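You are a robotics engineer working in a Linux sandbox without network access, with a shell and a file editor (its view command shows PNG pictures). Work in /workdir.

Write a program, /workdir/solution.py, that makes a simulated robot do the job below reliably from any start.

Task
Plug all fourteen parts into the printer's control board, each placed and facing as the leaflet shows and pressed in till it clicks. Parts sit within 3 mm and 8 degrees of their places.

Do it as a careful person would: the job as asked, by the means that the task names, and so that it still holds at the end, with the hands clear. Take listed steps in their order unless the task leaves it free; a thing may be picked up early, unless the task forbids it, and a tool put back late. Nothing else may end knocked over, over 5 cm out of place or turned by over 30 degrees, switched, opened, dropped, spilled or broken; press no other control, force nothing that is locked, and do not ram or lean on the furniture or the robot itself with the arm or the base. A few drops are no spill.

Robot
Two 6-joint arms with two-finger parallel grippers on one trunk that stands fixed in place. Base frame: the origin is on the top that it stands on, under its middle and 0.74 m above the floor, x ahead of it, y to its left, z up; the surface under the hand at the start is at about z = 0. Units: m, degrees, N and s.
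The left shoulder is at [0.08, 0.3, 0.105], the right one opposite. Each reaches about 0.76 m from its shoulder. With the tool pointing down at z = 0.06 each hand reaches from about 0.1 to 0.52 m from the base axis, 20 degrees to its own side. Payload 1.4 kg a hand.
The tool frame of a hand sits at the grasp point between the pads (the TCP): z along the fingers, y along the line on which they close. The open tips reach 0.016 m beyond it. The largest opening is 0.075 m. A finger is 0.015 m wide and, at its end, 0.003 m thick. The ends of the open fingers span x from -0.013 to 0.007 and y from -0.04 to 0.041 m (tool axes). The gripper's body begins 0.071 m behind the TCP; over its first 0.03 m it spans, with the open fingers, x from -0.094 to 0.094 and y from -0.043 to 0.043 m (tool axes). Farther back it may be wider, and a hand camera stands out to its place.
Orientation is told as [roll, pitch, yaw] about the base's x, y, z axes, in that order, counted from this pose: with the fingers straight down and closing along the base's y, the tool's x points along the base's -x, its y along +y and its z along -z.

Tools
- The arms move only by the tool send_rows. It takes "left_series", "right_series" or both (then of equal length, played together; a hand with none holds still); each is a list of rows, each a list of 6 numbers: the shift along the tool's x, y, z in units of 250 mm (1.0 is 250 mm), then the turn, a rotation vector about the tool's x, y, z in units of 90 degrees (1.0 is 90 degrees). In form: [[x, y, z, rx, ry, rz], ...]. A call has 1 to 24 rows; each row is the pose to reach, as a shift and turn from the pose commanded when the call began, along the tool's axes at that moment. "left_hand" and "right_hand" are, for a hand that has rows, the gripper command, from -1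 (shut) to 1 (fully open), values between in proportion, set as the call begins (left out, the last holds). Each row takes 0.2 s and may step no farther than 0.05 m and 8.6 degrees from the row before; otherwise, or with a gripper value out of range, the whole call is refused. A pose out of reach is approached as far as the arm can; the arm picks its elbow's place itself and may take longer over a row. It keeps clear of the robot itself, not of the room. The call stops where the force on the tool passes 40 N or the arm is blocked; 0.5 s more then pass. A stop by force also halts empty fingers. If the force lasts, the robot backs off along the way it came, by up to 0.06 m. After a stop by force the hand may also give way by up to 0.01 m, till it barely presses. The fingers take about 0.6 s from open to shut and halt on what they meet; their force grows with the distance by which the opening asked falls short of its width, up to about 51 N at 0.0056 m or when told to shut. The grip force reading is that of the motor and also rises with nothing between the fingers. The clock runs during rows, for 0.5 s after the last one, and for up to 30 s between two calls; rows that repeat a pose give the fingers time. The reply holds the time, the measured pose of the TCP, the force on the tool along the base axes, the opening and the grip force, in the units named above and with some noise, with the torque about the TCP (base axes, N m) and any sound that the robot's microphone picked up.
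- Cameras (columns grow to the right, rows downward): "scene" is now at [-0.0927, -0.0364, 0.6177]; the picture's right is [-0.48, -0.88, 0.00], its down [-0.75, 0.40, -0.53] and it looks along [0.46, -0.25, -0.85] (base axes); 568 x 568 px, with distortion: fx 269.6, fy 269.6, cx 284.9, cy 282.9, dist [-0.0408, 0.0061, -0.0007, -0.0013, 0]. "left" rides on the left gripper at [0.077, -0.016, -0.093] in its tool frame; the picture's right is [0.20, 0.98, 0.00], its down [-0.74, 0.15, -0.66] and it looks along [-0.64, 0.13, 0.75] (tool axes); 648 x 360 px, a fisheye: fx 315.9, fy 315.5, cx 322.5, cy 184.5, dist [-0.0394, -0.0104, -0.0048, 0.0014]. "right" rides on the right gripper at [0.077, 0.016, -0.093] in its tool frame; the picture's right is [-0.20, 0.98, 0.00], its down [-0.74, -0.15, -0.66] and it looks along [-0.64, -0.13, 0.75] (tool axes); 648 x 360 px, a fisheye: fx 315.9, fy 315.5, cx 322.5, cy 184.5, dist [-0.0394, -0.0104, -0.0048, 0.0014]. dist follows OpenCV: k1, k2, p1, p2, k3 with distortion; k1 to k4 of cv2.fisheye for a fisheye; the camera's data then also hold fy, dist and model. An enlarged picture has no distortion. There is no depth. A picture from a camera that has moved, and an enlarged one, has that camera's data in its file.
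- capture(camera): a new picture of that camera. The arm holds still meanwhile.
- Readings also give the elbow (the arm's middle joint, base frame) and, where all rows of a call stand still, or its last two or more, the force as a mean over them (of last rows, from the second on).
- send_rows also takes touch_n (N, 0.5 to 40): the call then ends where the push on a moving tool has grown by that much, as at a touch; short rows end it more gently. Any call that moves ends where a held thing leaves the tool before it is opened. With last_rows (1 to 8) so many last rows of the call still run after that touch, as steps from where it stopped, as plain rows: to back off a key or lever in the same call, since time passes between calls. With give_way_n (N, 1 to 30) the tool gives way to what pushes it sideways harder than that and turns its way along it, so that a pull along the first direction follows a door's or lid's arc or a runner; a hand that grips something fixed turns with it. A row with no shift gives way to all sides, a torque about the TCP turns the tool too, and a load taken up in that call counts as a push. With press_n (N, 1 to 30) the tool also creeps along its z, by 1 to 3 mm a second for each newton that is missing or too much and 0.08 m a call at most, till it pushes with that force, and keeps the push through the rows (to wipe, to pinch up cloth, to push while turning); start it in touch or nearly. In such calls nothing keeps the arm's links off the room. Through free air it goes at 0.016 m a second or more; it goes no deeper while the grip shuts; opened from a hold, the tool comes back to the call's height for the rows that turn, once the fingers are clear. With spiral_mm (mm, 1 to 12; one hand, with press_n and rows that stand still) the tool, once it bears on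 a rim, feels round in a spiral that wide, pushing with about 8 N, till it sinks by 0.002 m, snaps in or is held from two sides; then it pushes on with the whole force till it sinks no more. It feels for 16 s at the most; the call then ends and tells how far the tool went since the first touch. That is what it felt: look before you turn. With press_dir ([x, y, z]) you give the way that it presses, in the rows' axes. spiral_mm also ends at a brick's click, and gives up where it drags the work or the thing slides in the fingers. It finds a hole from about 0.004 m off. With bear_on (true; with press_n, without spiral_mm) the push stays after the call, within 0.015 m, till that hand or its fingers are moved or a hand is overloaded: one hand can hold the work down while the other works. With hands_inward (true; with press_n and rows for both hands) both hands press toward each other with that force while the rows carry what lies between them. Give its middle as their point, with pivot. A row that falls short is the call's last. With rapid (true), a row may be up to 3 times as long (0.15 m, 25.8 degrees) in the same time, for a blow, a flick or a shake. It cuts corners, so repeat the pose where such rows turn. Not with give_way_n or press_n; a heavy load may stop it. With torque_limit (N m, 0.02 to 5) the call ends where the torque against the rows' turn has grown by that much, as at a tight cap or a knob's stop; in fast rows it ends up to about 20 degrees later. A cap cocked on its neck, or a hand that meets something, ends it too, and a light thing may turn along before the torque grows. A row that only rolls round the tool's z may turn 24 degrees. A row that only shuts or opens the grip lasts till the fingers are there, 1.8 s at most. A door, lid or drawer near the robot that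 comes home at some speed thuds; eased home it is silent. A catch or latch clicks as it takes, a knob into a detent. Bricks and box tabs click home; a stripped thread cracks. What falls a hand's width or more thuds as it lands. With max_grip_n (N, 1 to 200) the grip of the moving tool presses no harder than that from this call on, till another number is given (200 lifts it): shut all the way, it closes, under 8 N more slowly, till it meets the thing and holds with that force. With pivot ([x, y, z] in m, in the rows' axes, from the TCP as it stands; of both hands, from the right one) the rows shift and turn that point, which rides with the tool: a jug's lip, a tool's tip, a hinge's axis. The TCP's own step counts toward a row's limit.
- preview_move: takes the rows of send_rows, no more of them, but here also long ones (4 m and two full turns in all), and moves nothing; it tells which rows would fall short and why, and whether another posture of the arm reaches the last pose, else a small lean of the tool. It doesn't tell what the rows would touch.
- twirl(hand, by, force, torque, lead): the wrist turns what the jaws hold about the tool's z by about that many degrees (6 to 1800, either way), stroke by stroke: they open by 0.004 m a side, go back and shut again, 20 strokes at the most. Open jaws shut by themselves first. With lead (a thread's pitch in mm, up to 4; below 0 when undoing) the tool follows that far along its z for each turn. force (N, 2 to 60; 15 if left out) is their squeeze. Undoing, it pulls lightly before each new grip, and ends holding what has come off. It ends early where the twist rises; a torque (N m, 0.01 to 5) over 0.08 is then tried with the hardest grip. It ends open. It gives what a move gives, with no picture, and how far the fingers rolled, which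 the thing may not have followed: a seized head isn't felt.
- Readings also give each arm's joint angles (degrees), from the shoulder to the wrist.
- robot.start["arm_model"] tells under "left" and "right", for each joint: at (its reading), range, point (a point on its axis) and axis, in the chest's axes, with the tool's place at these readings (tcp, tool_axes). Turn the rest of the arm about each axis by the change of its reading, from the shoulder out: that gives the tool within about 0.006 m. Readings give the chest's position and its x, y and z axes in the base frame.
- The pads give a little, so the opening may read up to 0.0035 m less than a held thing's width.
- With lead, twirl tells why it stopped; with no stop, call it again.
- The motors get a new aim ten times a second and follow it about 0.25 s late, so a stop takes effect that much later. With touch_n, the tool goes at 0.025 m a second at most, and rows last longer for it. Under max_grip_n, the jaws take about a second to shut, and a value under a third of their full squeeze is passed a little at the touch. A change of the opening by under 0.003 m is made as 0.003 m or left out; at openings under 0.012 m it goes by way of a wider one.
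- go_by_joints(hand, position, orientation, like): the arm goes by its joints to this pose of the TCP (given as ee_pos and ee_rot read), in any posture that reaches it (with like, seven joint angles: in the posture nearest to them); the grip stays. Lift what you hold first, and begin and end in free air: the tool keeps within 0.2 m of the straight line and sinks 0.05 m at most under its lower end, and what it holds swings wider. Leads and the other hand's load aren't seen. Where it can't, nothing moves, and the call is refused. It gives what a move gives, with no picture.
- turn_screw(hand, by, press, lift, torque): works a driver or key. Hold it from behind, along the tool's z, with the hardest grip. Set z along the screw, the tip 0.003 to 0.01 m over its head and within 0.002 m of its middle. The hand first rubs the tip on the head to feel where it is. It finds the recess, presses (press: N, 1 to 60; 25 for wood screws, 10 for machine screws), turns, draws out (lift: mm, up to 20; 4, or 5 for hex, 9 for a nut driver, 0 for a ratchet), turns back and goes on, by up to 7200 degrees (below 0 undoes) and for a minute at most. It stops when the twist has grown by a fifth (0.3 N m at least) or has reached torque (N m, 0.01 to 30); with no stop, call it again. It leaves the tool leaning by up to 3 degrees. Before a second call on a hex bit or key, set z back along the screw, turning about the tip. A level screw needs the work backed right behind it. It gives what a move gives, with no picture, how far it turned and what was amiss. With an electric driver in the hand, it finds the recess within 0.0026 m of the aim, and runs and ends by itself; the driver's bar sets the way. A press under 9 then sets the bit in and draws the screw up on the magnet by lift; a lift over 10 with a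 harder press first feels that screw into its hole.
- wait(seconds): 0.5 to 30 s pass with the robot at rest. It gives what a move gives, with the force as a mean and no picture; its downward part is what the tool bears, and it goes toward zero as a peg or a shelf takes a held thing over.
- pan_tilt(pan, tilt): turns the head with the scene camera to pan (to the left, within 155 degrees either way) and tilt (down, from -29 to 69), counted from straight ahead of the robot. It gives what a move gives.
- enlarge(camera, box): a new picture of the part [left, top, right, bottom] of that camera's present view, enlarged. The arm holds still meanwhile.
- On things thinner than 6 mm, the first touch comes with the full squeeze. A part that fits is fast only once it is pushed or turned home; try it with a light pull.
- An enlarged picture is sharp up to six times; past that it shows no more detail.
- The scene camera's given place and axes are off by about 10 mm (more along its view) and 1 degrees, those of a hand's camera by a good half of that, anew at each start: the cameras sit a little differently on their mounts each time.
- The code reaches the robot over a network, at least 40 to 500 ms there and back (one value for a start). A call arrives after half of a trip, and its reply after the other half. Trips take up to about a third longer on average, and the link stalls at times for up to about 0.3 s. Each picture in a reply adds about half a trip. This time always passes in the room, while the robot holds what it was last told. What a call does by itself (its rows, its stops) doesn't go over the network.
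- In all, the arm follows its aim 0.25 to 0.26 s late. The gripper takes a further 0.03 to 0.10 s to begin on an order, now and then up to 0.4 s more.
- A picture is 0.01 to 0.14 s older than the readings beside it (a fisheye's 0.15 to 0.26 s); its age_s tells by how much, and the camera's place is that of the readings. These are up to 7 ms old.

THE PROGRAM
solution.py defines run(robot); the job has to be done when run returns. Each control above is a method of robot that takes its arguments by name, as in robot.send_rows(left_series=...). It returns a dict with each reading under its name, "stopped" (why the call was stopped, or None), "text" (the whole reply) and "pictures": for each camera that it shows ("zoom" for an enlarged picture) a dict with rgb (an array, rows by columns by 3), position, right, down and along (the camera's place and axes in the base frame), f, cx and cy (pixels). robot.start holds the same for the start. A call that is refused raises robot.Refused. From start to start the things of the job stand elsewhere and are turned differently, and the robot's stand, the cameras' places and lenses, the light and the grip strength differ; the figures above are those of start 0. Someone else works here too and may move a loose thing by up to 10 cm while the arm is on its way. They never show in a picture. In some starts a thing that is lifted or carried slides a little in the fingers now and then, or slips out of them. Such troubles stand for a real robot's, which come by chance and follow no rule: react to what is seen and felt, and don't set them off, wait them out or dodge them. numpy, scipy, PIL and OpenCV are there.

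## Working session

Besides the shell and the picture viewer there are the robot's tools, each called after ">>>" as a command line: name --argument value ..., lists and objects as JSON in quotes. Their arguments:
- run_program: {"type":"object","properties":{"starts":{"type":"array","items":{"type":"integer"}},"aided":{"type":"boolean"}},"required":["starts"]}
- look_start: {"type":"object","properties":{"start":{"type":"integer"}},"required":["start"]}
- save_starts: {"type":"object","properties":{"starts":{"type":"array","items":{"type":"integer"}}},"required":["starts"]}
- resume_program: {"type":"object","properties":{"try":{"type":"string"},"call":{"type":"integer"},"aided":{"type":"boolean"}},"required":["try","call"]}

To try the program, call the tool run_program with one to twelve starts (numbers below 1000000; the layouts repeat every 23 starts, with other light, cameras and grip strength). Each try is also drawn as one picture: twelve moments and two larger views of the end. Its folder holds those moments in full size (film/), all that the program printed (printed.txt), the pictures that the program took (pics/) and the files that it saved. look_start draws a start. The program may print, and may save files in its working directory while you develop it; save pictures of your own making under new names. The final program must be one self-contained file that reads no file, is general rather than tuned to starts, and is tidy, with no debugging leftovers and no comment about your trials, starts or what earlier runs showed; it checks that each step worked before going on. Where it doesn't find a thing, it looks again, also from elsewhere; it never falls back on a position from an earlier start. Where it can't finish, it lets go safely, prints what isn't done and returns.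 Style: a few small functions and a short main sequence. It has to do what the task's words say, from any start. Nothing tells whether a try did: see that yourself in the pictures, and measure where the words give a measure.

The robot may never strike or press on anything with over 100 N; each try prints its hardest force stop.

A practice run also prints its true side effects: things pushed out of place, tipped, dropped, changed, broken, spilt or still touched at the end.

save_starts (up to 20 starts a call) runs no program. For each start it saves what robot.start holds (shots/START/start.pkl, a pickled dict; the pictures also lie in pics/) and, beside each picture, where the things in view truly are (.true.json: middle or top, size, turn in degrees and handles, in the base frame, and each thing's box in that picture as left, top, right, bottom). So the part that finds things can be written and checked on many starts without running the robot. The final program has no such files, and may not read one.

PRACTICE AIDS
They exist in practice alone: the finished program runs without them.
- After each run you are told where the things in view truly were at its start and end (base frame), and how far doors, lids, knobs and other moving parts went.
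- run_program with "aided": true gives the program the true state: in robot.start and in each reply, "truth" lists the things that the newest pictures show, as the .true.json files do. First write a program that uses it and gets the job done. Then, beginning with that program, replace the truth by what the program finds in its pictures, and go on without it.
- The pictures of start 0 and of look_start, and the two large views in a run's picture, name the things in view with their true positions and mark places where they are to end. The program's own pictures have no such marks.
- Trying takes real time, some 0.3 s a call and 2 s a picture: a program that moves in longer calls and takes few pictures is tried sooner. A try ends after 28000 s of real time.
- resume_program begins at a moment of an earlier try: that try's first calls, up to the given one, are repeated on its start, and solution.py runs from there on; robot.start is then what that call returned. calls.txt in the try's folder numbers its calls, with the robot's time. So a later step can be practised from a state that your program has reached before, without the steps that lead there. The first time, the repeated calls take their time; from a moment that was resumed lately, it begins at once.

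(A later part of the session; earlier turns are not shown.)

View /tmp/a.png

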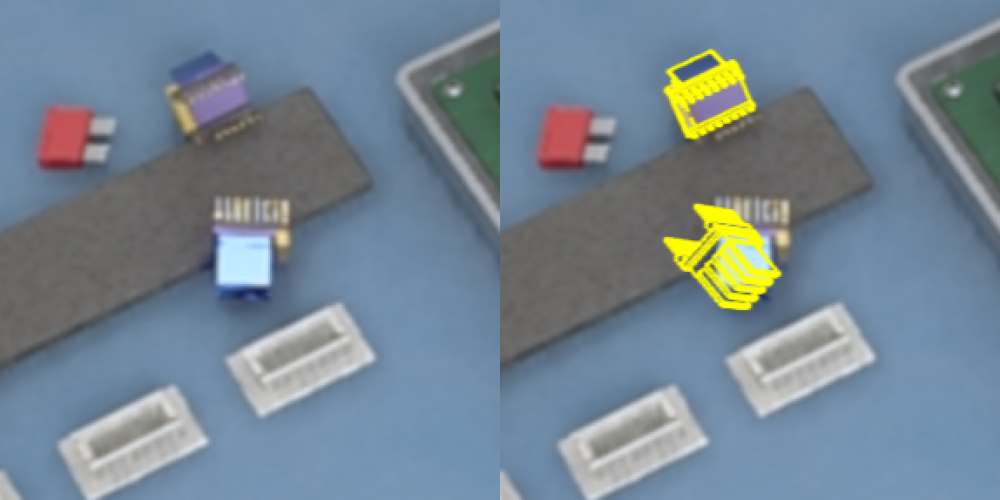

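```bash
cd /workdir; ls; wc -l src/*.py; cat dev/build.sh; cat src/a_geometry.py
```

```text
__pycache__
dev
old
pics
runs
shots
solution.py
src
start0
  322 src/a_geometry.py
  254 src/b_vision.py
   65 src/c_room.py
  242 src/d_arm.py
  185 src/e_plan.py
  219 src/f_look.py
  154 src/g_job.py
   67 src/h_main.py
 1508 total
#!/bin/bash
cd /workdir; cat src/[a-y]_*.py "$@" > solution.py; python3 -m py_compile solution.py && wc -l solution.py
"""Plug the fourteen parts into the printer's control board.

Lengths are in mm. The world frame lies on the table under the middle of the board's case,
with x away from the robot. A part's frame lies under its middle, with its front toward -y.
"""
from collections import Counter, namedtuple
from contextlib import suppress
from functools import cache
from itertools import product

import cv2
import numpy as np
from scipy.optimize import least_squares
from scipy.spatial import ConvexHull


# ---------------------------------------------------------------- geometry

SIGNS = np.array(list(product((-1, 1), repeat=3)))
CORNERS = list(product((-1, 1), repeat=2))
UP = np.array([0, 0, 1.0])
DOWN = np.diag([-1.0, 1.0, -1.0])
DEGREE = np.radians(1)
UNITS = np.repeat([1, DEGREE], 3)
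norm = np.linalg.norm


def unit(v):
    return v / (norm(v, axis=-1, keepdims=True) + 1e-12)


def pose(R=np.eye(3), p=(0, 0, 0)):
    T = np.eye(4)
    T[:3, :3], T[:3, 3] = R, p
    return T


def shift(p):
    return pose(p=p)


def inv(T):
    return pose(T[:3, :3].T, -T[:3, :3].T @ T[:3, 3])


def place(T, points):
    return points @ T[:3, :3].T + T[:3, 3]


def turn(vector):
    return cv2.Rodrigues(np.array(vector, float))[0]


def spin(axis, degrees):
    return turn(np.eye(3)[axis] * np.radians(degrees))


def turn_of(T):
    return cv2.Rodrigues(np.array(T[:3, :3]))[0].ravel()


def angle(A, B):
    return np.degrees(np.arccos(np.clip(((A[..., :3, :3] * B[:3, :3]).sum((-2, -1)) - 1) / 2, -1, 1)))


def nudge(x, about=np.zeros(3)):
    """The pose that turns by x[3:] about a point and shifts by x[:3]."""
    R = turn(x[3:])
    return pose(R, about - R @ about + x[:3])


def offset(T, about=np.zeros(3)):
    """The inverse of nudge."""
    return np.r_[place(T, about) - about, turn_of(T)]


def level(T):
    """The pose with only its shift on the table and its turn about the vertical."""
    return pose(turn(turn_of(T) * UP), T[:3, 3] * (1 - UP))


def facing(z):
    x = unit(np.cross([0, 1, 0] if abs(unit(z)[1]) < 0.95 else [1, 0, 0], z))
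    return np.stack([x, np.cross(unit(z), x), unit(z)], 1)


def grid(*axes):
    return np.stack(np.meshgrid(*axes, indexing="ij"), -1).reshape(-1, len(axes)).astype(float)


# ---------------------------------------------------------------- colours

# The streak that each colour makes in (log red/green, log blue/green), and its width.
HUES = dict(
    mat=((-0.26, 0.21), (-0.33, 0.28), 0.035), grey=((0, 0.01), (-0.01, -0.05), 0.05),
    pcb=((-0.22, -0.11), (-0.55, -0.3), 0.045), green=((-0.45, -0.35), (-0.95, -0.72), 0.05),
    blue=((-0.3, 0.48), (-0.7, 0.95), 0.12), purple=((0.2, 0.5), (0.6, 1.1), 0.13),
    yellow=((0.08, -0.38), (0.3, -1.9), 0.08), orange=((0.45, -0.15), (0.8, -1.15), 0.1),
    red=((0.75, 0.02), (1.5, 0.2), 0.11), pink=((0.6, 0.24), (1.05, 0.42), 0.07),
    teal=((-0.5, 0.05), (-1.6, 0.03), 0.07))
COLOURS = list(HUES) + ["black", "white", "steel", "gold", "air"]
CODE = {name: k for k, name in enumerate(COLOURS)}


def chroma(rgb):
    logs = np.log(rgb + 6)
    return np.stack([logs[..., 0] - logs[..., 1], logs[..., 2] - logs[..., 1]], -1)


@cache
def colour_table():
    cells = grid(np.arange(-2, 2, 0.025), np.arange(-2, 2, 0.025), np.arange(1, 17) ** 2)
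    ab, top = cells[:, :2] + 0.0125, cells[:, 2]
    odds = []
    for first, last, width in HUES.values():
        along = np.subtract(last, first)
        near = first + np.clip((ab - first) @ along / (along @ along), 0, 1)[:, None] * along
        var = width ** 2 + (2 / (top + 6)) ** 2
        odds.append((1 + ((ab - near) ** 2).sum(1) / var / 5) ** -3.5 / var ** 0.5 / (var ** 0.5 + norm(along) / 4))
    p = dict(zip(HUES, odds / np.sum(odds, 0)))
    grey, dark = p["grey"], np.clip((40 - top) / 20, 0, 1)
    p.update(black=np.maximum(dark, grey * np.clip((160 - top) / 60, 0, 1)), grey=np.maximum(grey, dark),
             white=grey * np.clip((top - 25) / 40, 0, 1), steel=np.maximum(grey, 0.25),
             gold=np.maximum(p["yellow"], 0.4 * np.maximum(grey, dark)),
             air=np.maximum(dark, p["mat"] + p["pcb"] + grey))
    return np.stack([p[name] for name in COLOURS], -1).astype(np.float32).reshape(160, 160, 16, -1)


def likeness(rgb, light=0):
    """How well, from 0 to 1, each pixel goes with each of COLOURS. What is far darker than light counts as black."""
    ab = np.clip(chroma(rgb) * 40 + 80, 0, 159).astype(int)
    like = colour_table()[ab[..., 0], ab[..., 1], np.clip(np.sqrt(rgb.max(-1)) - 0.5, 0, 15).astype(int)]
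    if light:
        dark = np.clip(4 - 6.5 * rgb.max(-1) / light, 0, 1) * (1 - like[..., CODE["pcb"]])
        like += dark[..., None] * (np.eye(len(COLOURS))[CODE["black"]] - like)
    return like


def white_balance(rgb):
    """The gains that make the room, which is mostly grey, neutral."""
    pixels = cv2.GaussianBlur(rgb.astype(np.float32), (0, 0), 1.5).reshape(-1, 3)
    ab = chroma(pixels[(pixels.max(1) > 50) & (pixels.max(1) < 245)])
    grey = np.array([0.03, -0.06])
    for reach in (0.2, 0.2, 0.12, 0.08, 0.05):
        grey = np.median(ab[norm(ab - grey, axis=1) < reach], 0)
    return np.exp([-grey[0], 0, -grey[1]]).astype(np.float32)


# ---------------------------------------------------------------- shapes

class Shape:
    """Coloured convex solids, with points along their edges."""

    def __init__(self, solids, step=1.0):
        planes, points, along = [], [], []
        for _, v in solids:
            faces = ConvexHull(v).equations
            faces = faces[np.unique(faces.round(5) + 0.0, axis=0, return_index=True)[1]]
            planes.append(faces)
            on = (abs(v @ faces[:, :3].T + faces[:, 3]) < 1e-4).astype(int)
            for i, j in zip(*np.nonzero(np.triu(on @ on.T >= 2, 1))):
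                length = norm(v[j] - v[i])
                n = round(length / (step if length < 100 else 2 * step))
                points += [v[i] + (v[j] - v[i]) * (k + 0.5) / n for k in range(n)]
                along += [(v[j] - v[i]) / length] * n
        most = np.arange(max(map(len, planes)))
        self.planes = np.array([p[most % len(p)] for p in planes], np.float32)
        self.points, self.along = np.array(points), np.array(along)
        self.colour = np.array([CODE[c] for c, _ in solids] + [CODE["air"]])
        self.corners = [v for _, v in solids]
        self.bounds = np.array([(v.min(0), v.max(0)) for v in self.corners])
        self.size = self.bounds[:, 1].max(0) - self.bounds[:, 0].min(0)
        self.centre = self.bounds[:, 0].min(0) + self.size / 2
        self.radius = norm(self.size) / 2

    def cast(self, eye, rays):
        """The colour, distance and normal of what each ray meets first."""
        middle = self.bounds.mean(1) - eye
        ball = (np.diff(self.bounds, axis=1)[:, 0] ** 2).sum(1) / 4
        r, k = np.nonzero((middle ** 2).sum(1) - (rays @ middle.T) ** 2 < ball)
        slope = np.einsum("ijk,ik->ij", self.planes[k, :, :3], rays[r].astype(np.float32)) + 1e-12
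        t = -(self.planes[..., :3] @ eye.astype(np.float32) + self.planes[..., 3])[k] / slope
        entry = np.where(slope < 0, t, -np.inf)
        near = entry.max(1)
        hit = np.nonzero((near > 0) & (near <= np.where(slope > 0, t, np.inf).min(1)))[0]
        hit = hit[np.argsort(-near[hit])]
        solid, far, normal = np.full(len(rays), -1), np.full(len(rays), np.inf), np.zeros((len(rays), 3))
        solid[r[hit]], far[r[hit]] = k[hit], near[hit]
        normal[r[hit]] = self.planes[k[hit], entry[hit].argmax(1), :3]
        return self.colour[solid], far, normal


def block(colour, x, y, z0, z1, sx, sy, bevel=0):
    half = np.array([sx, sy, z1 - z0]) / 2
    insets = bevel * (1 - np.eye(3)) if bevel else [0]
    return colour, np.vstack([SIGNS * (half - inset) for inset in insets]) + (x, y, (z0 + z1) / 2)


def rounded(colour, x, y, z0, z1, sx, sy, r, bevel=0):
    rings = {(z0, r - bevel), (z0 + bevel, r), (z1 - bevel, r), (z1, r - bevel)}
    return colour, np.array([(x + a * (sx / 2 - r + s * np.cos(t)), y + b * (sy / 2 - r + s * np.sin(t)), z)
                             for a, b in CORNERS for t in np.radians([0, 30, 60, 90]) for z, s in sorted(rings)])


def disc(colour, x, y, z0, z1, r, n=12):
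    return colour, np.array([(x + r * np.cos(t), y + r * np.sin(t), z)
                             for t in np.arange(n) * 2 * np.pi / n for z in (z0, z1)])


def wall(colour, x, y, z0, z1, axis, inner, length):
    """A socket's wall with its lead-in; inner is the signed place of its inner face."""
    profile = [(0, z0), (2.4, z0), (2.4, z1), (1.2, z1), (0, z1 - 2)]
    v = np.array([(inner + np.sign(inner) * a, b, z) for a, z in profile for b in (-length / 2, length / 2)])
    return colour, v[:, [axis, 1 - axis, 2]] + (x, y, 0)


def socket(colour, x, y, z0, z1, sx, sy, front=None):
    a, b = sx / 2 + 0.5, sy / 2 + 0.5
    return [wall(front or colour, x, y, z0, z1, 0, -a, 2 * b + 4.8), wall(colour, x, y, z0, z1, 0, a, 2 * b + 4.8),
            wall(colour, x, y, z0, z1, 1, -b, 2 * a), wall(colour, x, y, z0, z1, 1, b, 2 * a),
            block("grey", x, y, z0, z0 + 0.3, 2 * a, 2 * b)]


class Kind(Shape):
    """A kind of part: its own colour, its symmetry, how deep it plugs in, its shape and what the fingers feel."""

    def __init__(self, name, mark, folds, depth, solids, body=None):
        super().__init__(solids)
        self.body = np.array(body or self.bounds)
        self.name, self.mark, self.depth = name, CODE[mark], depth
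        self.turns = np.array([pose(spin(2, 360 * k / folds)) for k in range(folds)])
        flips = np.eye(4)[:, 1:] * 180 if folds == 1 else np.outer((0, 90, 180, 270), (1, 0, 0))
        self.flips = np.array([nudge(np.r_[0, 0, 0, flip * DEGREE], self.bounds[0].mean(0)) for flip in flips])
        self.colours = np.unique(self.colour[:-1])


def fuse(colour):
    return Kind(colour + " fuse", colour, 2, 7, [
        block(colour, 0, 0, 6.4, 17, 18.6, 4.9, 0.6), block(colour, 0, 0, 16.4, 18.9, 19.2, 5.5, 0.6),
        *[block("steel", x, 0, 0, 6.4, 5.3, 0.7) for x in (-4.7, 4.7)]], [[(-9.5, -2.7, 0), (9.5, 2.7, 18.9)]])


DRIVER = Kind("stepper driver", "blue", 1, 6, [
    block("purple", 0, 0, 8.5, 10.1, 14.8, 20.3), block("yellow", 0, -8.65, 8.5, 12.5, 14.8, 3.1, 0.3),
    block("blue", 0, 1.1, 10.1, 13.1, 13.8, 13.7),
    *[block("blue", 3.1 * k, 1.1, 12.8, 24, 1.1, 13.7) for k in range(-2, 3)],
    *[block("black", x, 0, 6, 8.5, 2.2, 20.3) for x in (-6.35, 6.35)],
    *[block("gold", x, 2.54 * (k - 3.5), 0, 6, 0.7, 0.7) for x in (-6.35, 6.35) for k in range(8)]])
RELAY = Kind("heater relay", "orange", 2, 7, [
    block("orange", 0, 0, 5.8, 30.2, 16, 23.2, 1), block("black", 0, 0, 4.8, 7, 16, 23, 0.3),
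    *[block("gold", 4.9 * a, 7 * b, 0, 4.8, 0.6, 4.9) for a, b in CORNERS]])
FUSES = [fuse(colour) for colour in ("red", "blue", "yellow")]
FAN = Kind("board fan", "black", 4, 5.5, [
    rounded("black", 0, 0, 0, 10, 40, 40, 3), disc("white", 0, 0, 5, 10.2, 6.5, 16)])
TERMINAL = Kind("terminal block", "green", 1, 7, [
    block("green", 0, 0, 0, 18, 22, 14, 1),
    *[disc("steel", 5.15 * (k - 1.5), 0, 17, 18.6, 2, 8) for k in range(4)],
    *[block("black", 5.15 * (k - 1.5), -7, 9, 14.6, 3.8, 0.3) for k in range(4)]])
CARD = Kind("wireless card", "teal", 1, 7, [
    block("black", 0, 0, 0, 8, 24, 5.8, 0.4), block("teal", 0, 0, 8, 34, 24, 1.6),
    block("steel", 0, -1.7, 10.5, 24.5, 16, 2.2, 0.5)], [[(-12, -3, 0), (12, 3, 34)]])
STICK = Kind("firmware stick", "pink", 2, 10, [
    rounded("pink", 0, 0, 12, 42, 18, 9, 2.5, 1.5), block("steel", 0, 0, 0, 12, 12, 4.5)])

MAT, PCB = 8, 23.5
# The leaflet's steps in their order: the part, and its place on the board.
STEPS = [(kind, pose(spin(2, -90), (x, y, PCB + z))) for kind, x, y, z in [
    *[(DRIVER, 42, 76 - 30 * k, 0) for k in range(5)], (RELAY, 42, -81, 0),
    *[(kind, -3, 78 - 36 * k, 0) for k, kind in enumerate(FUSES)], (FAN, -3, -56, 9.4),
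    (TERMINAL, -47, 72, 0), (TERMINAL, -47, 26, 0), (CARD, -47, -22, 0), (STICK, -47, -72, 0)]]
KINDS = {kind for kind, _ in STEPS}
# The floors of the holders that keep the thin parts upright.
SLOTS = [(15, 170 + 50 * k, 9.9) for k in range(3)]
STOCK = [(kind, pose(spin(2, -90), at)) for kind, at in
         [(CARD, (10, -170, 9.9)), (STICK, (-45, -170, 9.9)), (FAN, (10, -255, 15))]]
HOLDERS = {CARD: [(10, -170, 9.9)], STICK: [*SLOTS, (-45, -170, 9.9)], **{kind: SLOTS for kind in FUSES}}


def mat_solids():
    """The mat with its foam strip and its holders."""
    solids = [rounded("mat", 40, 0, 6.5, MAT, 279.6, 659.6, 11), block("black", 75.3, 219, MAT, 13, 40, 180)]
    for x, y, top, sx, sy in [*[(x, y, 17, 5.6, 19.4) for x, y, _ in SLOTS],
                              (10, -170, 16.5, 6.2, 24.2), (-45, -170, 19.3, 4.7, 12.2)]:
        solids += socket("white", x, y, 9.6, top, sx, sy) + [block("white", x, y, MAT, 9.6, sx + 15.8, sy + 15.8)]
    return solids + [block("white", 10 + x, -255, MAT, 15, 5, 30) for x in (-12, 12)]


def case_solids():
    """The case with the empty board."""
    solids = [block("pcb", 0, 0, PCB - 1.6, PCB, 136, 200), block("grey", 0, 0, MAT, 11, 147, 211),
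              block("grey", -3, -56, PCB, PCB + 1.7, 19.3, 19.3)]
    for s in (-1, 1):
        solids += [block("grey", 74.5 * s, 0, MAT, PCB + 3, 3.2, 204),
                   block("grey", 0, 106.5 * s, MAT, PCB + 3, 140, 3.2)]
    plugs = {DRIVER: ("black", 20.3, 15), RELAY: ("black", 23, 16), TERMINAL: ("green", 14, 22),
             CARD: ("black", 5.8, 24), STICK: ("steel", 4.5, 12),
             **{kind: (COLOURS[kind.mark], 5.4, 19) for kind in FUSES}}
    for kind, seat in STEPS:
        if kind is not FAN:
            colour, sx, sy = plugs[kind]
            solids += socket(colour, *seat[:2, 3], PCB, PCB + kind.depth, sx, sy, "yellow" if kind is DRIVER else None)
    for a, b in CORNERS:
        solids += [block("white", -3 + 17.9 * a, -56 + 17.9 * b, PCB, PCB + 9.4, 9.8, 9.8),
                   wall("white", -3, -56 + 17.4 * b, PCB + 9.4, PCB + 14.9, 0, 20.5 * a, 10.9),
                   wall("white", -3 + 17.4 * a, -56, PCB + 9.4, PCB + 14.9, 1, 20.5 * b, 10.9)]
    return solids + [disc("steel", 63, 61 - 30 * k, PCB, PCB + 5.4, 3.1) for k in range(5)]


GROUND, CASE, BENCH = Shape(mat_solids(), 3), Shape(case_solids(), 3), Shape(mat_solids() + case_solids(), 3)
STAND = Shape([disc("black", 0, 0, 0, 20, 55), disc("black", 0, 0, 0, 700, 30),
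               *[block("black", 60, y, -1, 0.4, 76, 204) for y in (-300, 300)],
               *[disc("black", 65, y, 0, 150, 45) for y in (-300, 300)]], 30)
# A finger's sections: z, near x, far x, the set-back of its inner face, its thickness.
FINGER = np.array([(15.7, 5.3, -5.6, 0, 2.8), (4.1, 5.3, -15.9, 0, 5), (-11.5, 5.8, -29, 0.8, 7.7),
                   (-35.3, 6.4, -50.1, 2.3, 17.5), (-55.6, 9.3, -71.7, 3.8, 24)])


@cache
def fingers(opening):
    rings = [[[(x, side * (opening / 2 + y), z) for x in (near, far) for y in (inner, outer)]
              for z, near, far, inner, outer in FINGER] for side in (-1, 1)]
    return Shape([("black", np.vstack(ring[k:k + 2])) for ring in rings for k in range(4)], 1.5)
```

```bash
cd /workdir; cat src/b_vision.py
```

```text
# ---------------------------------------------------------------- pictures

class Picture:
    """A picture, its camera's pose in the world, and the known shapes that it may show."""

    def __init__(self, data, gains):
        self.rgb = cv2.GaussianBlur(data["rgb"].astype(np.float32), (0, 0), 0.7) * gains
        self.size, self.light = np.array(self.rgb.shape[1::-1]), np.median(self.rgb[::4, ::4].max(-1))
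        self.f = np.array([data["f"], data.get("fy", data["f"])])
        self.middle = np.array([data["cx"], data["cy"]])
        self.dist, self.fisheye = data.get("dist"), data.get("model") == "fisheye"
        u, _, vt = np.linalg.svd(np.array([data["right"], data["down"], data["along"]]).T)
        self.told = pose(u @ vt, np.array(data["position"]) * 1000)
        self.camera, self.things = self.told, []

    def project(self, points):
        X = place(inv(self.camera), points)
        xy, k = X[..., :2], self.dist
        if self.fisheye:
            t = np.arctan2(norm(xy, axis=-1, keepdims=True), X[..., 2:])
            xy = unit(xy) * t * np.polyval([*k[3::-1], 1], np.minimum(t * t, 1.7))
        else:
            xy = xy / np.maximum(X[..., 2:], 1e-3)
            if k is not None:
                r2 = np.minimum((xy * xy).sum(-1, keepdims=True), 4)
                xy = xy * (1 + r2 * (k[0] + r2 * k[1]) + 2 * (xy @ [k[3], k[2]])[..., None]) + r2 * [k[3], k[2]]
        return xy * self.f + self.middle

    def holds(self, uv):
        """Which pixels lie in the picture, and in a fisheye's bright circle."""
        inside = ((uv > 2) & (uv < self.size - 3)).all(-1)
        return inside & (norm((uv - self.middle) / self.f, axis=-1) < 0.95) if self.fisheye else inside

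    def read(self, uv):
        flat = uv.reshape(-1, uv.shape[-2], 2).astype(np.float32)
        rgb = cv2.remap(self.rgb, flat, None, cv2.INTER_LINEAR, borderMode=cv2.BORDER_REPLICATE)
        return rgb.reshape(uv.shape[:-1] + (3,))

    def behind(self, points, but=None):
        """The known colour along the ray through each point, and the distance of what can hide a part."""
        eye = self.camera[:3, 3]
        rays, colour = unit(points - eye), np.full(len(points), CODE["grey"])
        depth, cover = np.full((2, len(points)), np.inf)
        for shape, T in self.things:
            if shape is not but:
                c, far, _ = shape.cast(place(inv(T), eye), rays @ T[:3, :3])
                colour, depth = np.where(far < depth, c, colour), np.minimum(far, depth)
                cover = np.where(np.isin(c, (CODE["mat"], CODE["pcb"])), cover, np.minimum(far, cover))
        return colour, cover

    def box(self, centre, radius):
        """The square of the picture that holds a ball."""
        half = np.clip(radius * self.f[0] / norm(centre - self.camera[:3, 3]), 50, self.size.min() / 2)
        middle = np.clip(self.project(centre), half, self.size - half)
        return [round(v) for v in (*middle - half, *middle + half)]


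def outline(picture, shape, T):
    """The shape's edge points that show, with the way across each edge and the colours to both sides."""
    eye = place(inv(T), picture.camera[:3, 3])
    k = np.nonzero(picture.holds(picture.project(place(T, shape.points))))[0]
    ray = shape.points[k] - eye
    across, far = unit(np.cross(shape.along[k], ray)), norm(ray, axis=1)
    (ca, da, na), (cb, db, nb) = (shape.cast(eye, unit(ray + s * across)) for s in (0.15, -0.15))
    ok = (abs(np.minimum(da, db) - far) < 0.9) & ((ca != cb) | ((na * nb).sum(1) < 0.8))
    k, across, far, ca, cb = k[ok], across[ok], far[ok], ca[ok], cb[ok]
    for s in (-0.4, 0.4):
        ok = picture.behind(place(T, shape.points[k] + s * across), None if shape in KINDS else shape)[1] > far - 0.5
        k, across, far, ca, cb = k[ok], across[ok], far[ok], ca[ok], cb[ok]
    return k, across, ca, cb


def edge_terms(picture, shape, T, edges, reach):
    """Look up to reach mm across each edge for it: the normal equations of the pose, and the share found."""
    k, across, ca, cb = edges
    pins = (ca == CODE["gold"]) | (cb == CODE["gold"])
    pixel = norm(place(T, shape.centre) - picture.camera[:3, 3]) / picture.f[0]
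    use = (ca != cb) & ~pins if reach > 0.7 or pixel > 0.4 else np.ones(len(k), bool)
    if use.sum() < 5:
        return np.zeros((6, 6)), np.zeros(6), 0
    P, across, along, ca, cb = shape.points[k[use]], across[use], shape.along[k[use]], ca[use], cb[use]
    uv = picture.project(place(T, P))
    G = np.stack([picture.project(place(T, P + e)) - uv for e in np.eye(3) / 100], -1) * 100
    t = unit((G @ along[..., None])[..., 0])
    n = t[:, ::-1] * [1, -1]
    scale = ((G @ across[..., None])[..., 0] * n).sum(1)
    n, scale = n * np.sign(scale)[:, None], abs(scale) + 1e-6
    span = np.maximum(reach * scale, 1.8)[:, None]
    step = np.maximum(span / 10, 0.7)
    at = np.arange(-13, 14) * step
    line = sum(picture.read((uv + t * step * s)[:, None] + n[:, None] * at[..., None]) for s in (-1, 0, 1)) / 3
    jump = norm(line[:, 3:-1] - line[:, 1:-3], axis=2) / (line[:, 3:-1] + line[:, 1:-3] + 40).mean(2)
    like, rows, at = likeness(line, picture.light * (shape is FAN)), np.arange(len(P)), at[:, 3:-3]
    a, b = like[rows, :, ca], like[rows, :, cb]
    a, b = np.where((ca == CODE["air"])[:, None], np.maximum(a, 1 - b), a), np.where(
        (cb == CODE["air"])[:, None], np.maximum(b, 1 - a), b)
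    fits = (np.maximum(a[:, 5:-1], a[:, 6:]) + 0.03) * (np.maximum(b[:, 1:-5], b[:, :-6]) + 0.03)
    peaks = (jump[:, 1:-1] >= jump[:, 2:]) & (jump[:, 1:-1] > jump[:, :-2]) & (abs(at) <= span + 0.1)
    score = np.sqrt(jump[:, 1:-1]) * peaks * fits * np.exp(-1.4 * (at / span) ** 2)
    j = score.argmax(1)
    g0, g1, g2 = jump[rows, j], jump[rows, j + 1], jump[rows, j + 2]
    found = np.minimum(g1 / 0.15, 1) * np.minimum(fits[rows, j] * 2, 1) * (score[rows, j] > 0)
    miss = (at[rows, j] + step[:, 0] * np.clip((g0 - g2) / np.minimum(g0 - 2 * g1 + g2, -1e-6), -1, 1) / 2) / scale
    found /= 1 + (miss / np.maximum(0.5 / scale, 0.3 * reach)) ** 2
    J = np.einsum("ij,ijk->ik", n, G) / scale[:, None]
    J = np.hstack([J, np.cross(P - shape.centre, J)])
    w = found / np.maximum(0.4 + reach / 2, 1.5 / scale) ** 2
    return J.T @ (J * w[:, None]), J.T @ (w * miss), found.mean()


def fit(pictures, shape, T, reaches, doubt=(4, 30)):
    """Fit a pose to the edges; doubt is that of T, in mm and degrees. Returns pose, information and match."""
    start, prior = T, np.diag((np.repeat(doubt, 6 // len(doubt)) * UNITS) ** -2.0)
    for reach in reaches:
        edges = [outline(p, shape, T) for p in pictures]
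        for _ in range(3):
            A, b, match = map(sum, zip(*[edge_terms(p, shape, T, e, reach) for p, e in zip(pictures, edges)]))
            pull = prior @ offset(inv(T) @ start, shape.centre)
            T = T @ nudge(1.2 * np.linalg.solve(A + 2 * prior, b + pull), shape.centre)
    return T, A, match / len(pictures)


def evidence(picture, kind, centre, n, cell):
    """On a grid that faces the camera: how much more each pixel goes with the part than with what lies behind."""
    axes = facing(centre - picture.camera[:3, 3])
    side = (np.arange(n) - (n - 1) / 2) * cell
    points = centre + grid(side, side)[:, ::-1] @ axes[:, :2].T
    uv = picture.project(points)
    like = likeness(picture.read(uv.reshape(n, n, 2)), picture.light * (kind is FAN)).reshape(n * n, -1)
    colour, cover = picture.behind(points)
    other = np.maximum(like[np.arange(n * n), colour], 0.3 * like[:, -1])
    odds = np.log(like[:, kind.colours] + 0.03) - np.log(other[:, None] + 0.06)
    return axes, points, odds * picture.holds(uv)[:, None], cover


def rate(pictures, kind, T):
    """The evidence for the part at this pose and the area that shows of it, in mm2 a picture."""
    total, cell = np.zeros(2), kind.radius / 32
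    for picture in pictures:
        _, points, odds, cover = evidence(picture, kind, place(T, kind.centre), 66, cell)
        eye = picture.camera[:3, 3]
        colour, far, _ = kind.cast(place(inv(T), eye), unit(points - eye) @ T[:3, :3])
        shows = (colour[:, None] == kind.colours) & (far < cover + 0.5)[:, None]
        total += (odds * shows).sum(), shows.sum()
    return total * cell ** 2 / len(pictures)


CELLS = 24


@cache
def templates(kind):
    """The part's colours as seen from all round."""
    k = np.arange(300) + 0.5
    z, a = 1 - k / 150, k * np.pi * (3 - 5 ** 0.5)
    views = np.array([facing(d) for d in np.stack([np.cos(a) * np.sqrt(1 - z * z), np.sin(a) * np.sqrt(1 - z * z), z], 1)])
    side = (np.arange(2 * CELLS) - CELLS + 0.5) * kind.radius / CELLS
    rays = unit(grid([200], side, side)[:, ::-1])
    masks = [kind.cast(kind.centre - 200 * view[:, 2], rays @ view.T)[0][:, None] == kind.colours for view in views]
    return views, np.reshape(masks, (300, CELLS, 2, CELLS, 2, -1)).mean((2, 4), np.float32).reshape(300, -1)


def guesses(picture, kind, centre, within, count):
    """The poses near a point whose templates go best with the picture."""
    views, masks = templates(kind)
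    cell = 2 * kind.radius / CELLS
    slack = int(np.ceil(within / cell))
    n = CELLS + 2 * slack
    wide = int(n * 1.42) + 2
    axes, _, odds, cover = evidence(picture, kind, centre, 2 * wide, cell / 2)
    odds *= (cover > norm(centre - picture.camera[:3, 3]) - 5)[:, None]
    odds = odds.reshape(wide, 2, wide, 2, -1).mean((1, 3), np.float32)
    cells = grid(range(n), range(n))[:, ::-1].reshape(n, n, 2) - (n - 1) / 2
    scores = []
    for roll in range(0, 360, 10):
        uv = (cells @ spin(2, roll)[:2, :2].T + (wide - 1) / 2).astype(np.float32)
        windows = np.lib.stride_tricks.sliding_window_view(cv2.remap(odds, uv, None, 1), (CELLS, CELLS), (0, 1))
        scores.append(windows.transpose(0, 1, 3, 4, 2).reshape(-1, masks.shape[1]) @ masks.T)
    scores, poses = np.array(scores), []
    for k in np.argsort(-scores.max(1).ravel())[:1500]:
        roll, view = divmod(k, len(views))
        rolled = axes @ spin(2, 10 * roll)
        R = rolled @ views[view].T
        if all(angle(R, T @ y) > 30 for T in poses for y in kind.turns):
            down, right = divmod(scores[roll, :, view].argmax(), 2 * slack + 1)
            poses.append(pose(R, centre + rolled[:, :2] @ [right - slack, down - slack] * cell - R @ kind.centre))
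            if len(poses) == count:
                break
    return poses


def best_poses(pictures, kind, poses):
    """Fit each pose; the results as (evidence, area, pose), the best first."""
    rough = [fit(pictures, kind, T, (2.5, 1.5))[0] for T in poses]
    rough.sort(key=lambda T: -rate(pictures, kind, T)[0])
    fine = [fit(pictures, kind, T, (1.2, 0.6, 0.4))[0] for T in rough[:4]]
    return sorted([(*rate(pictures, kind, T), T) for T in fine], key=lambda result: -result[0])


def rate_flips(picture, kind, T):
    """The evidence for the part at about this pose, and turned in the ways that leave its outline much the same."""
    T = fit([picture], kind, T, (1.2, 0.6, 0.4))[0]
    odds = []
    for flipped in T @ kind.flips:
        edges = outline(picture, kind, flipped)
        match = edge_terms(picture, kind, flipped, edges, 0.6)[2]
        odds.append(rate([picture], kind, flipped)[0] + 2 * (match - 0.2) * len(edges[0]))
    return np.array(odds)


def slide(picture, shape, T, steps):
    """Slide and turn the mat, the case or both on the table till its colours go best with the picture."""
    low, high = shape.centre - shape.size / 2 - 25, shape.centre + shape.size / 2 + 25
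    points = grid(*[np.arange(a, b, shape.radius / 26) for a, b in zip(low[:2], high)], [MAT])
    points[(abs(points[:, :2]) < (76, 108)).all(1), 2] = PCB
    colour = shape.cast(3000 * UP, unit(points - 3000 * UP))[0]
    mat, board = np.where(colour == CODE["mat"], 1, -1) * (shape is not CASE), np.where(colour == CODE["pcb"], 2, -1)
    like = cv2.GaussianBlur(likeness(picture.rgb)[..., [CODE["mat"], CODE["pcb"]]], (0, 0), 2)

    def score(T):
        uv = picture.project(place(T, points))
        ok = picture.holds(uv)
        seen = like[uv[ok, 1].astype(int), uv[ok, 0].astype(int)]
        return seen[:, 0] @ mat[ok] + seen[:, 1] @ board[ok]

    for step in steps:
        moves = grid(*[np.arange(-3, 4)] * 2, np.arange(-2, 3)) * step
        T = max((T @ pose(spin(2, a / max(5, step / 2)), (x, y, 0)) for x, y, a in moves), key=score)
    return T


def spot(picture, kind, points):
    """The parts of a kind that show near these points, 2 mm apart on a level: their (evidence, area, pose)."""
    uv = picture.project(points)
    like = likeness(picture.read(uv), picture.light * (kind is FAN))
    marked = (like[..., kind.mark] > np.maximum(0.5, like[..., CODE["air"]])) & picture.holds(uv)
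    if marked.any():
        marked[marked] = picture.behind(points[marked])[0] != kind.mark
    width, found = int(kind.radius * 0.6) | 1, []
    amount = cv2.GaussianBlur(marked.astype(np.float32), (0, 0), width / 3)
    while amount.max() > (0.5 if kind is FAN else 0.15) and len(found) < 9:
        centre = points[np.unravel_index(amount.argmax(), amount.shape)]
        amount[norm(points - centre, axis=-1) < kind.radius * 1.2] = 0
        found.append(best_poses([picture], kind, guesses(picture, kind, centre, 9, 2))[0])
    return found


def crossing(pictures, points):
    """The point nearest to the rays from each picture's camera through its point."""
    rays = [unit(point - picture.camera[:3, 3]) for picture, point in zip(pictures, points)]
    across = [np.eye(3) * 1.005 - np.outer(ray, ray) for ray in rays]
    return np.linalg.solve(sum(across), sum(A @ point for A, point in zip(across, points)))
```

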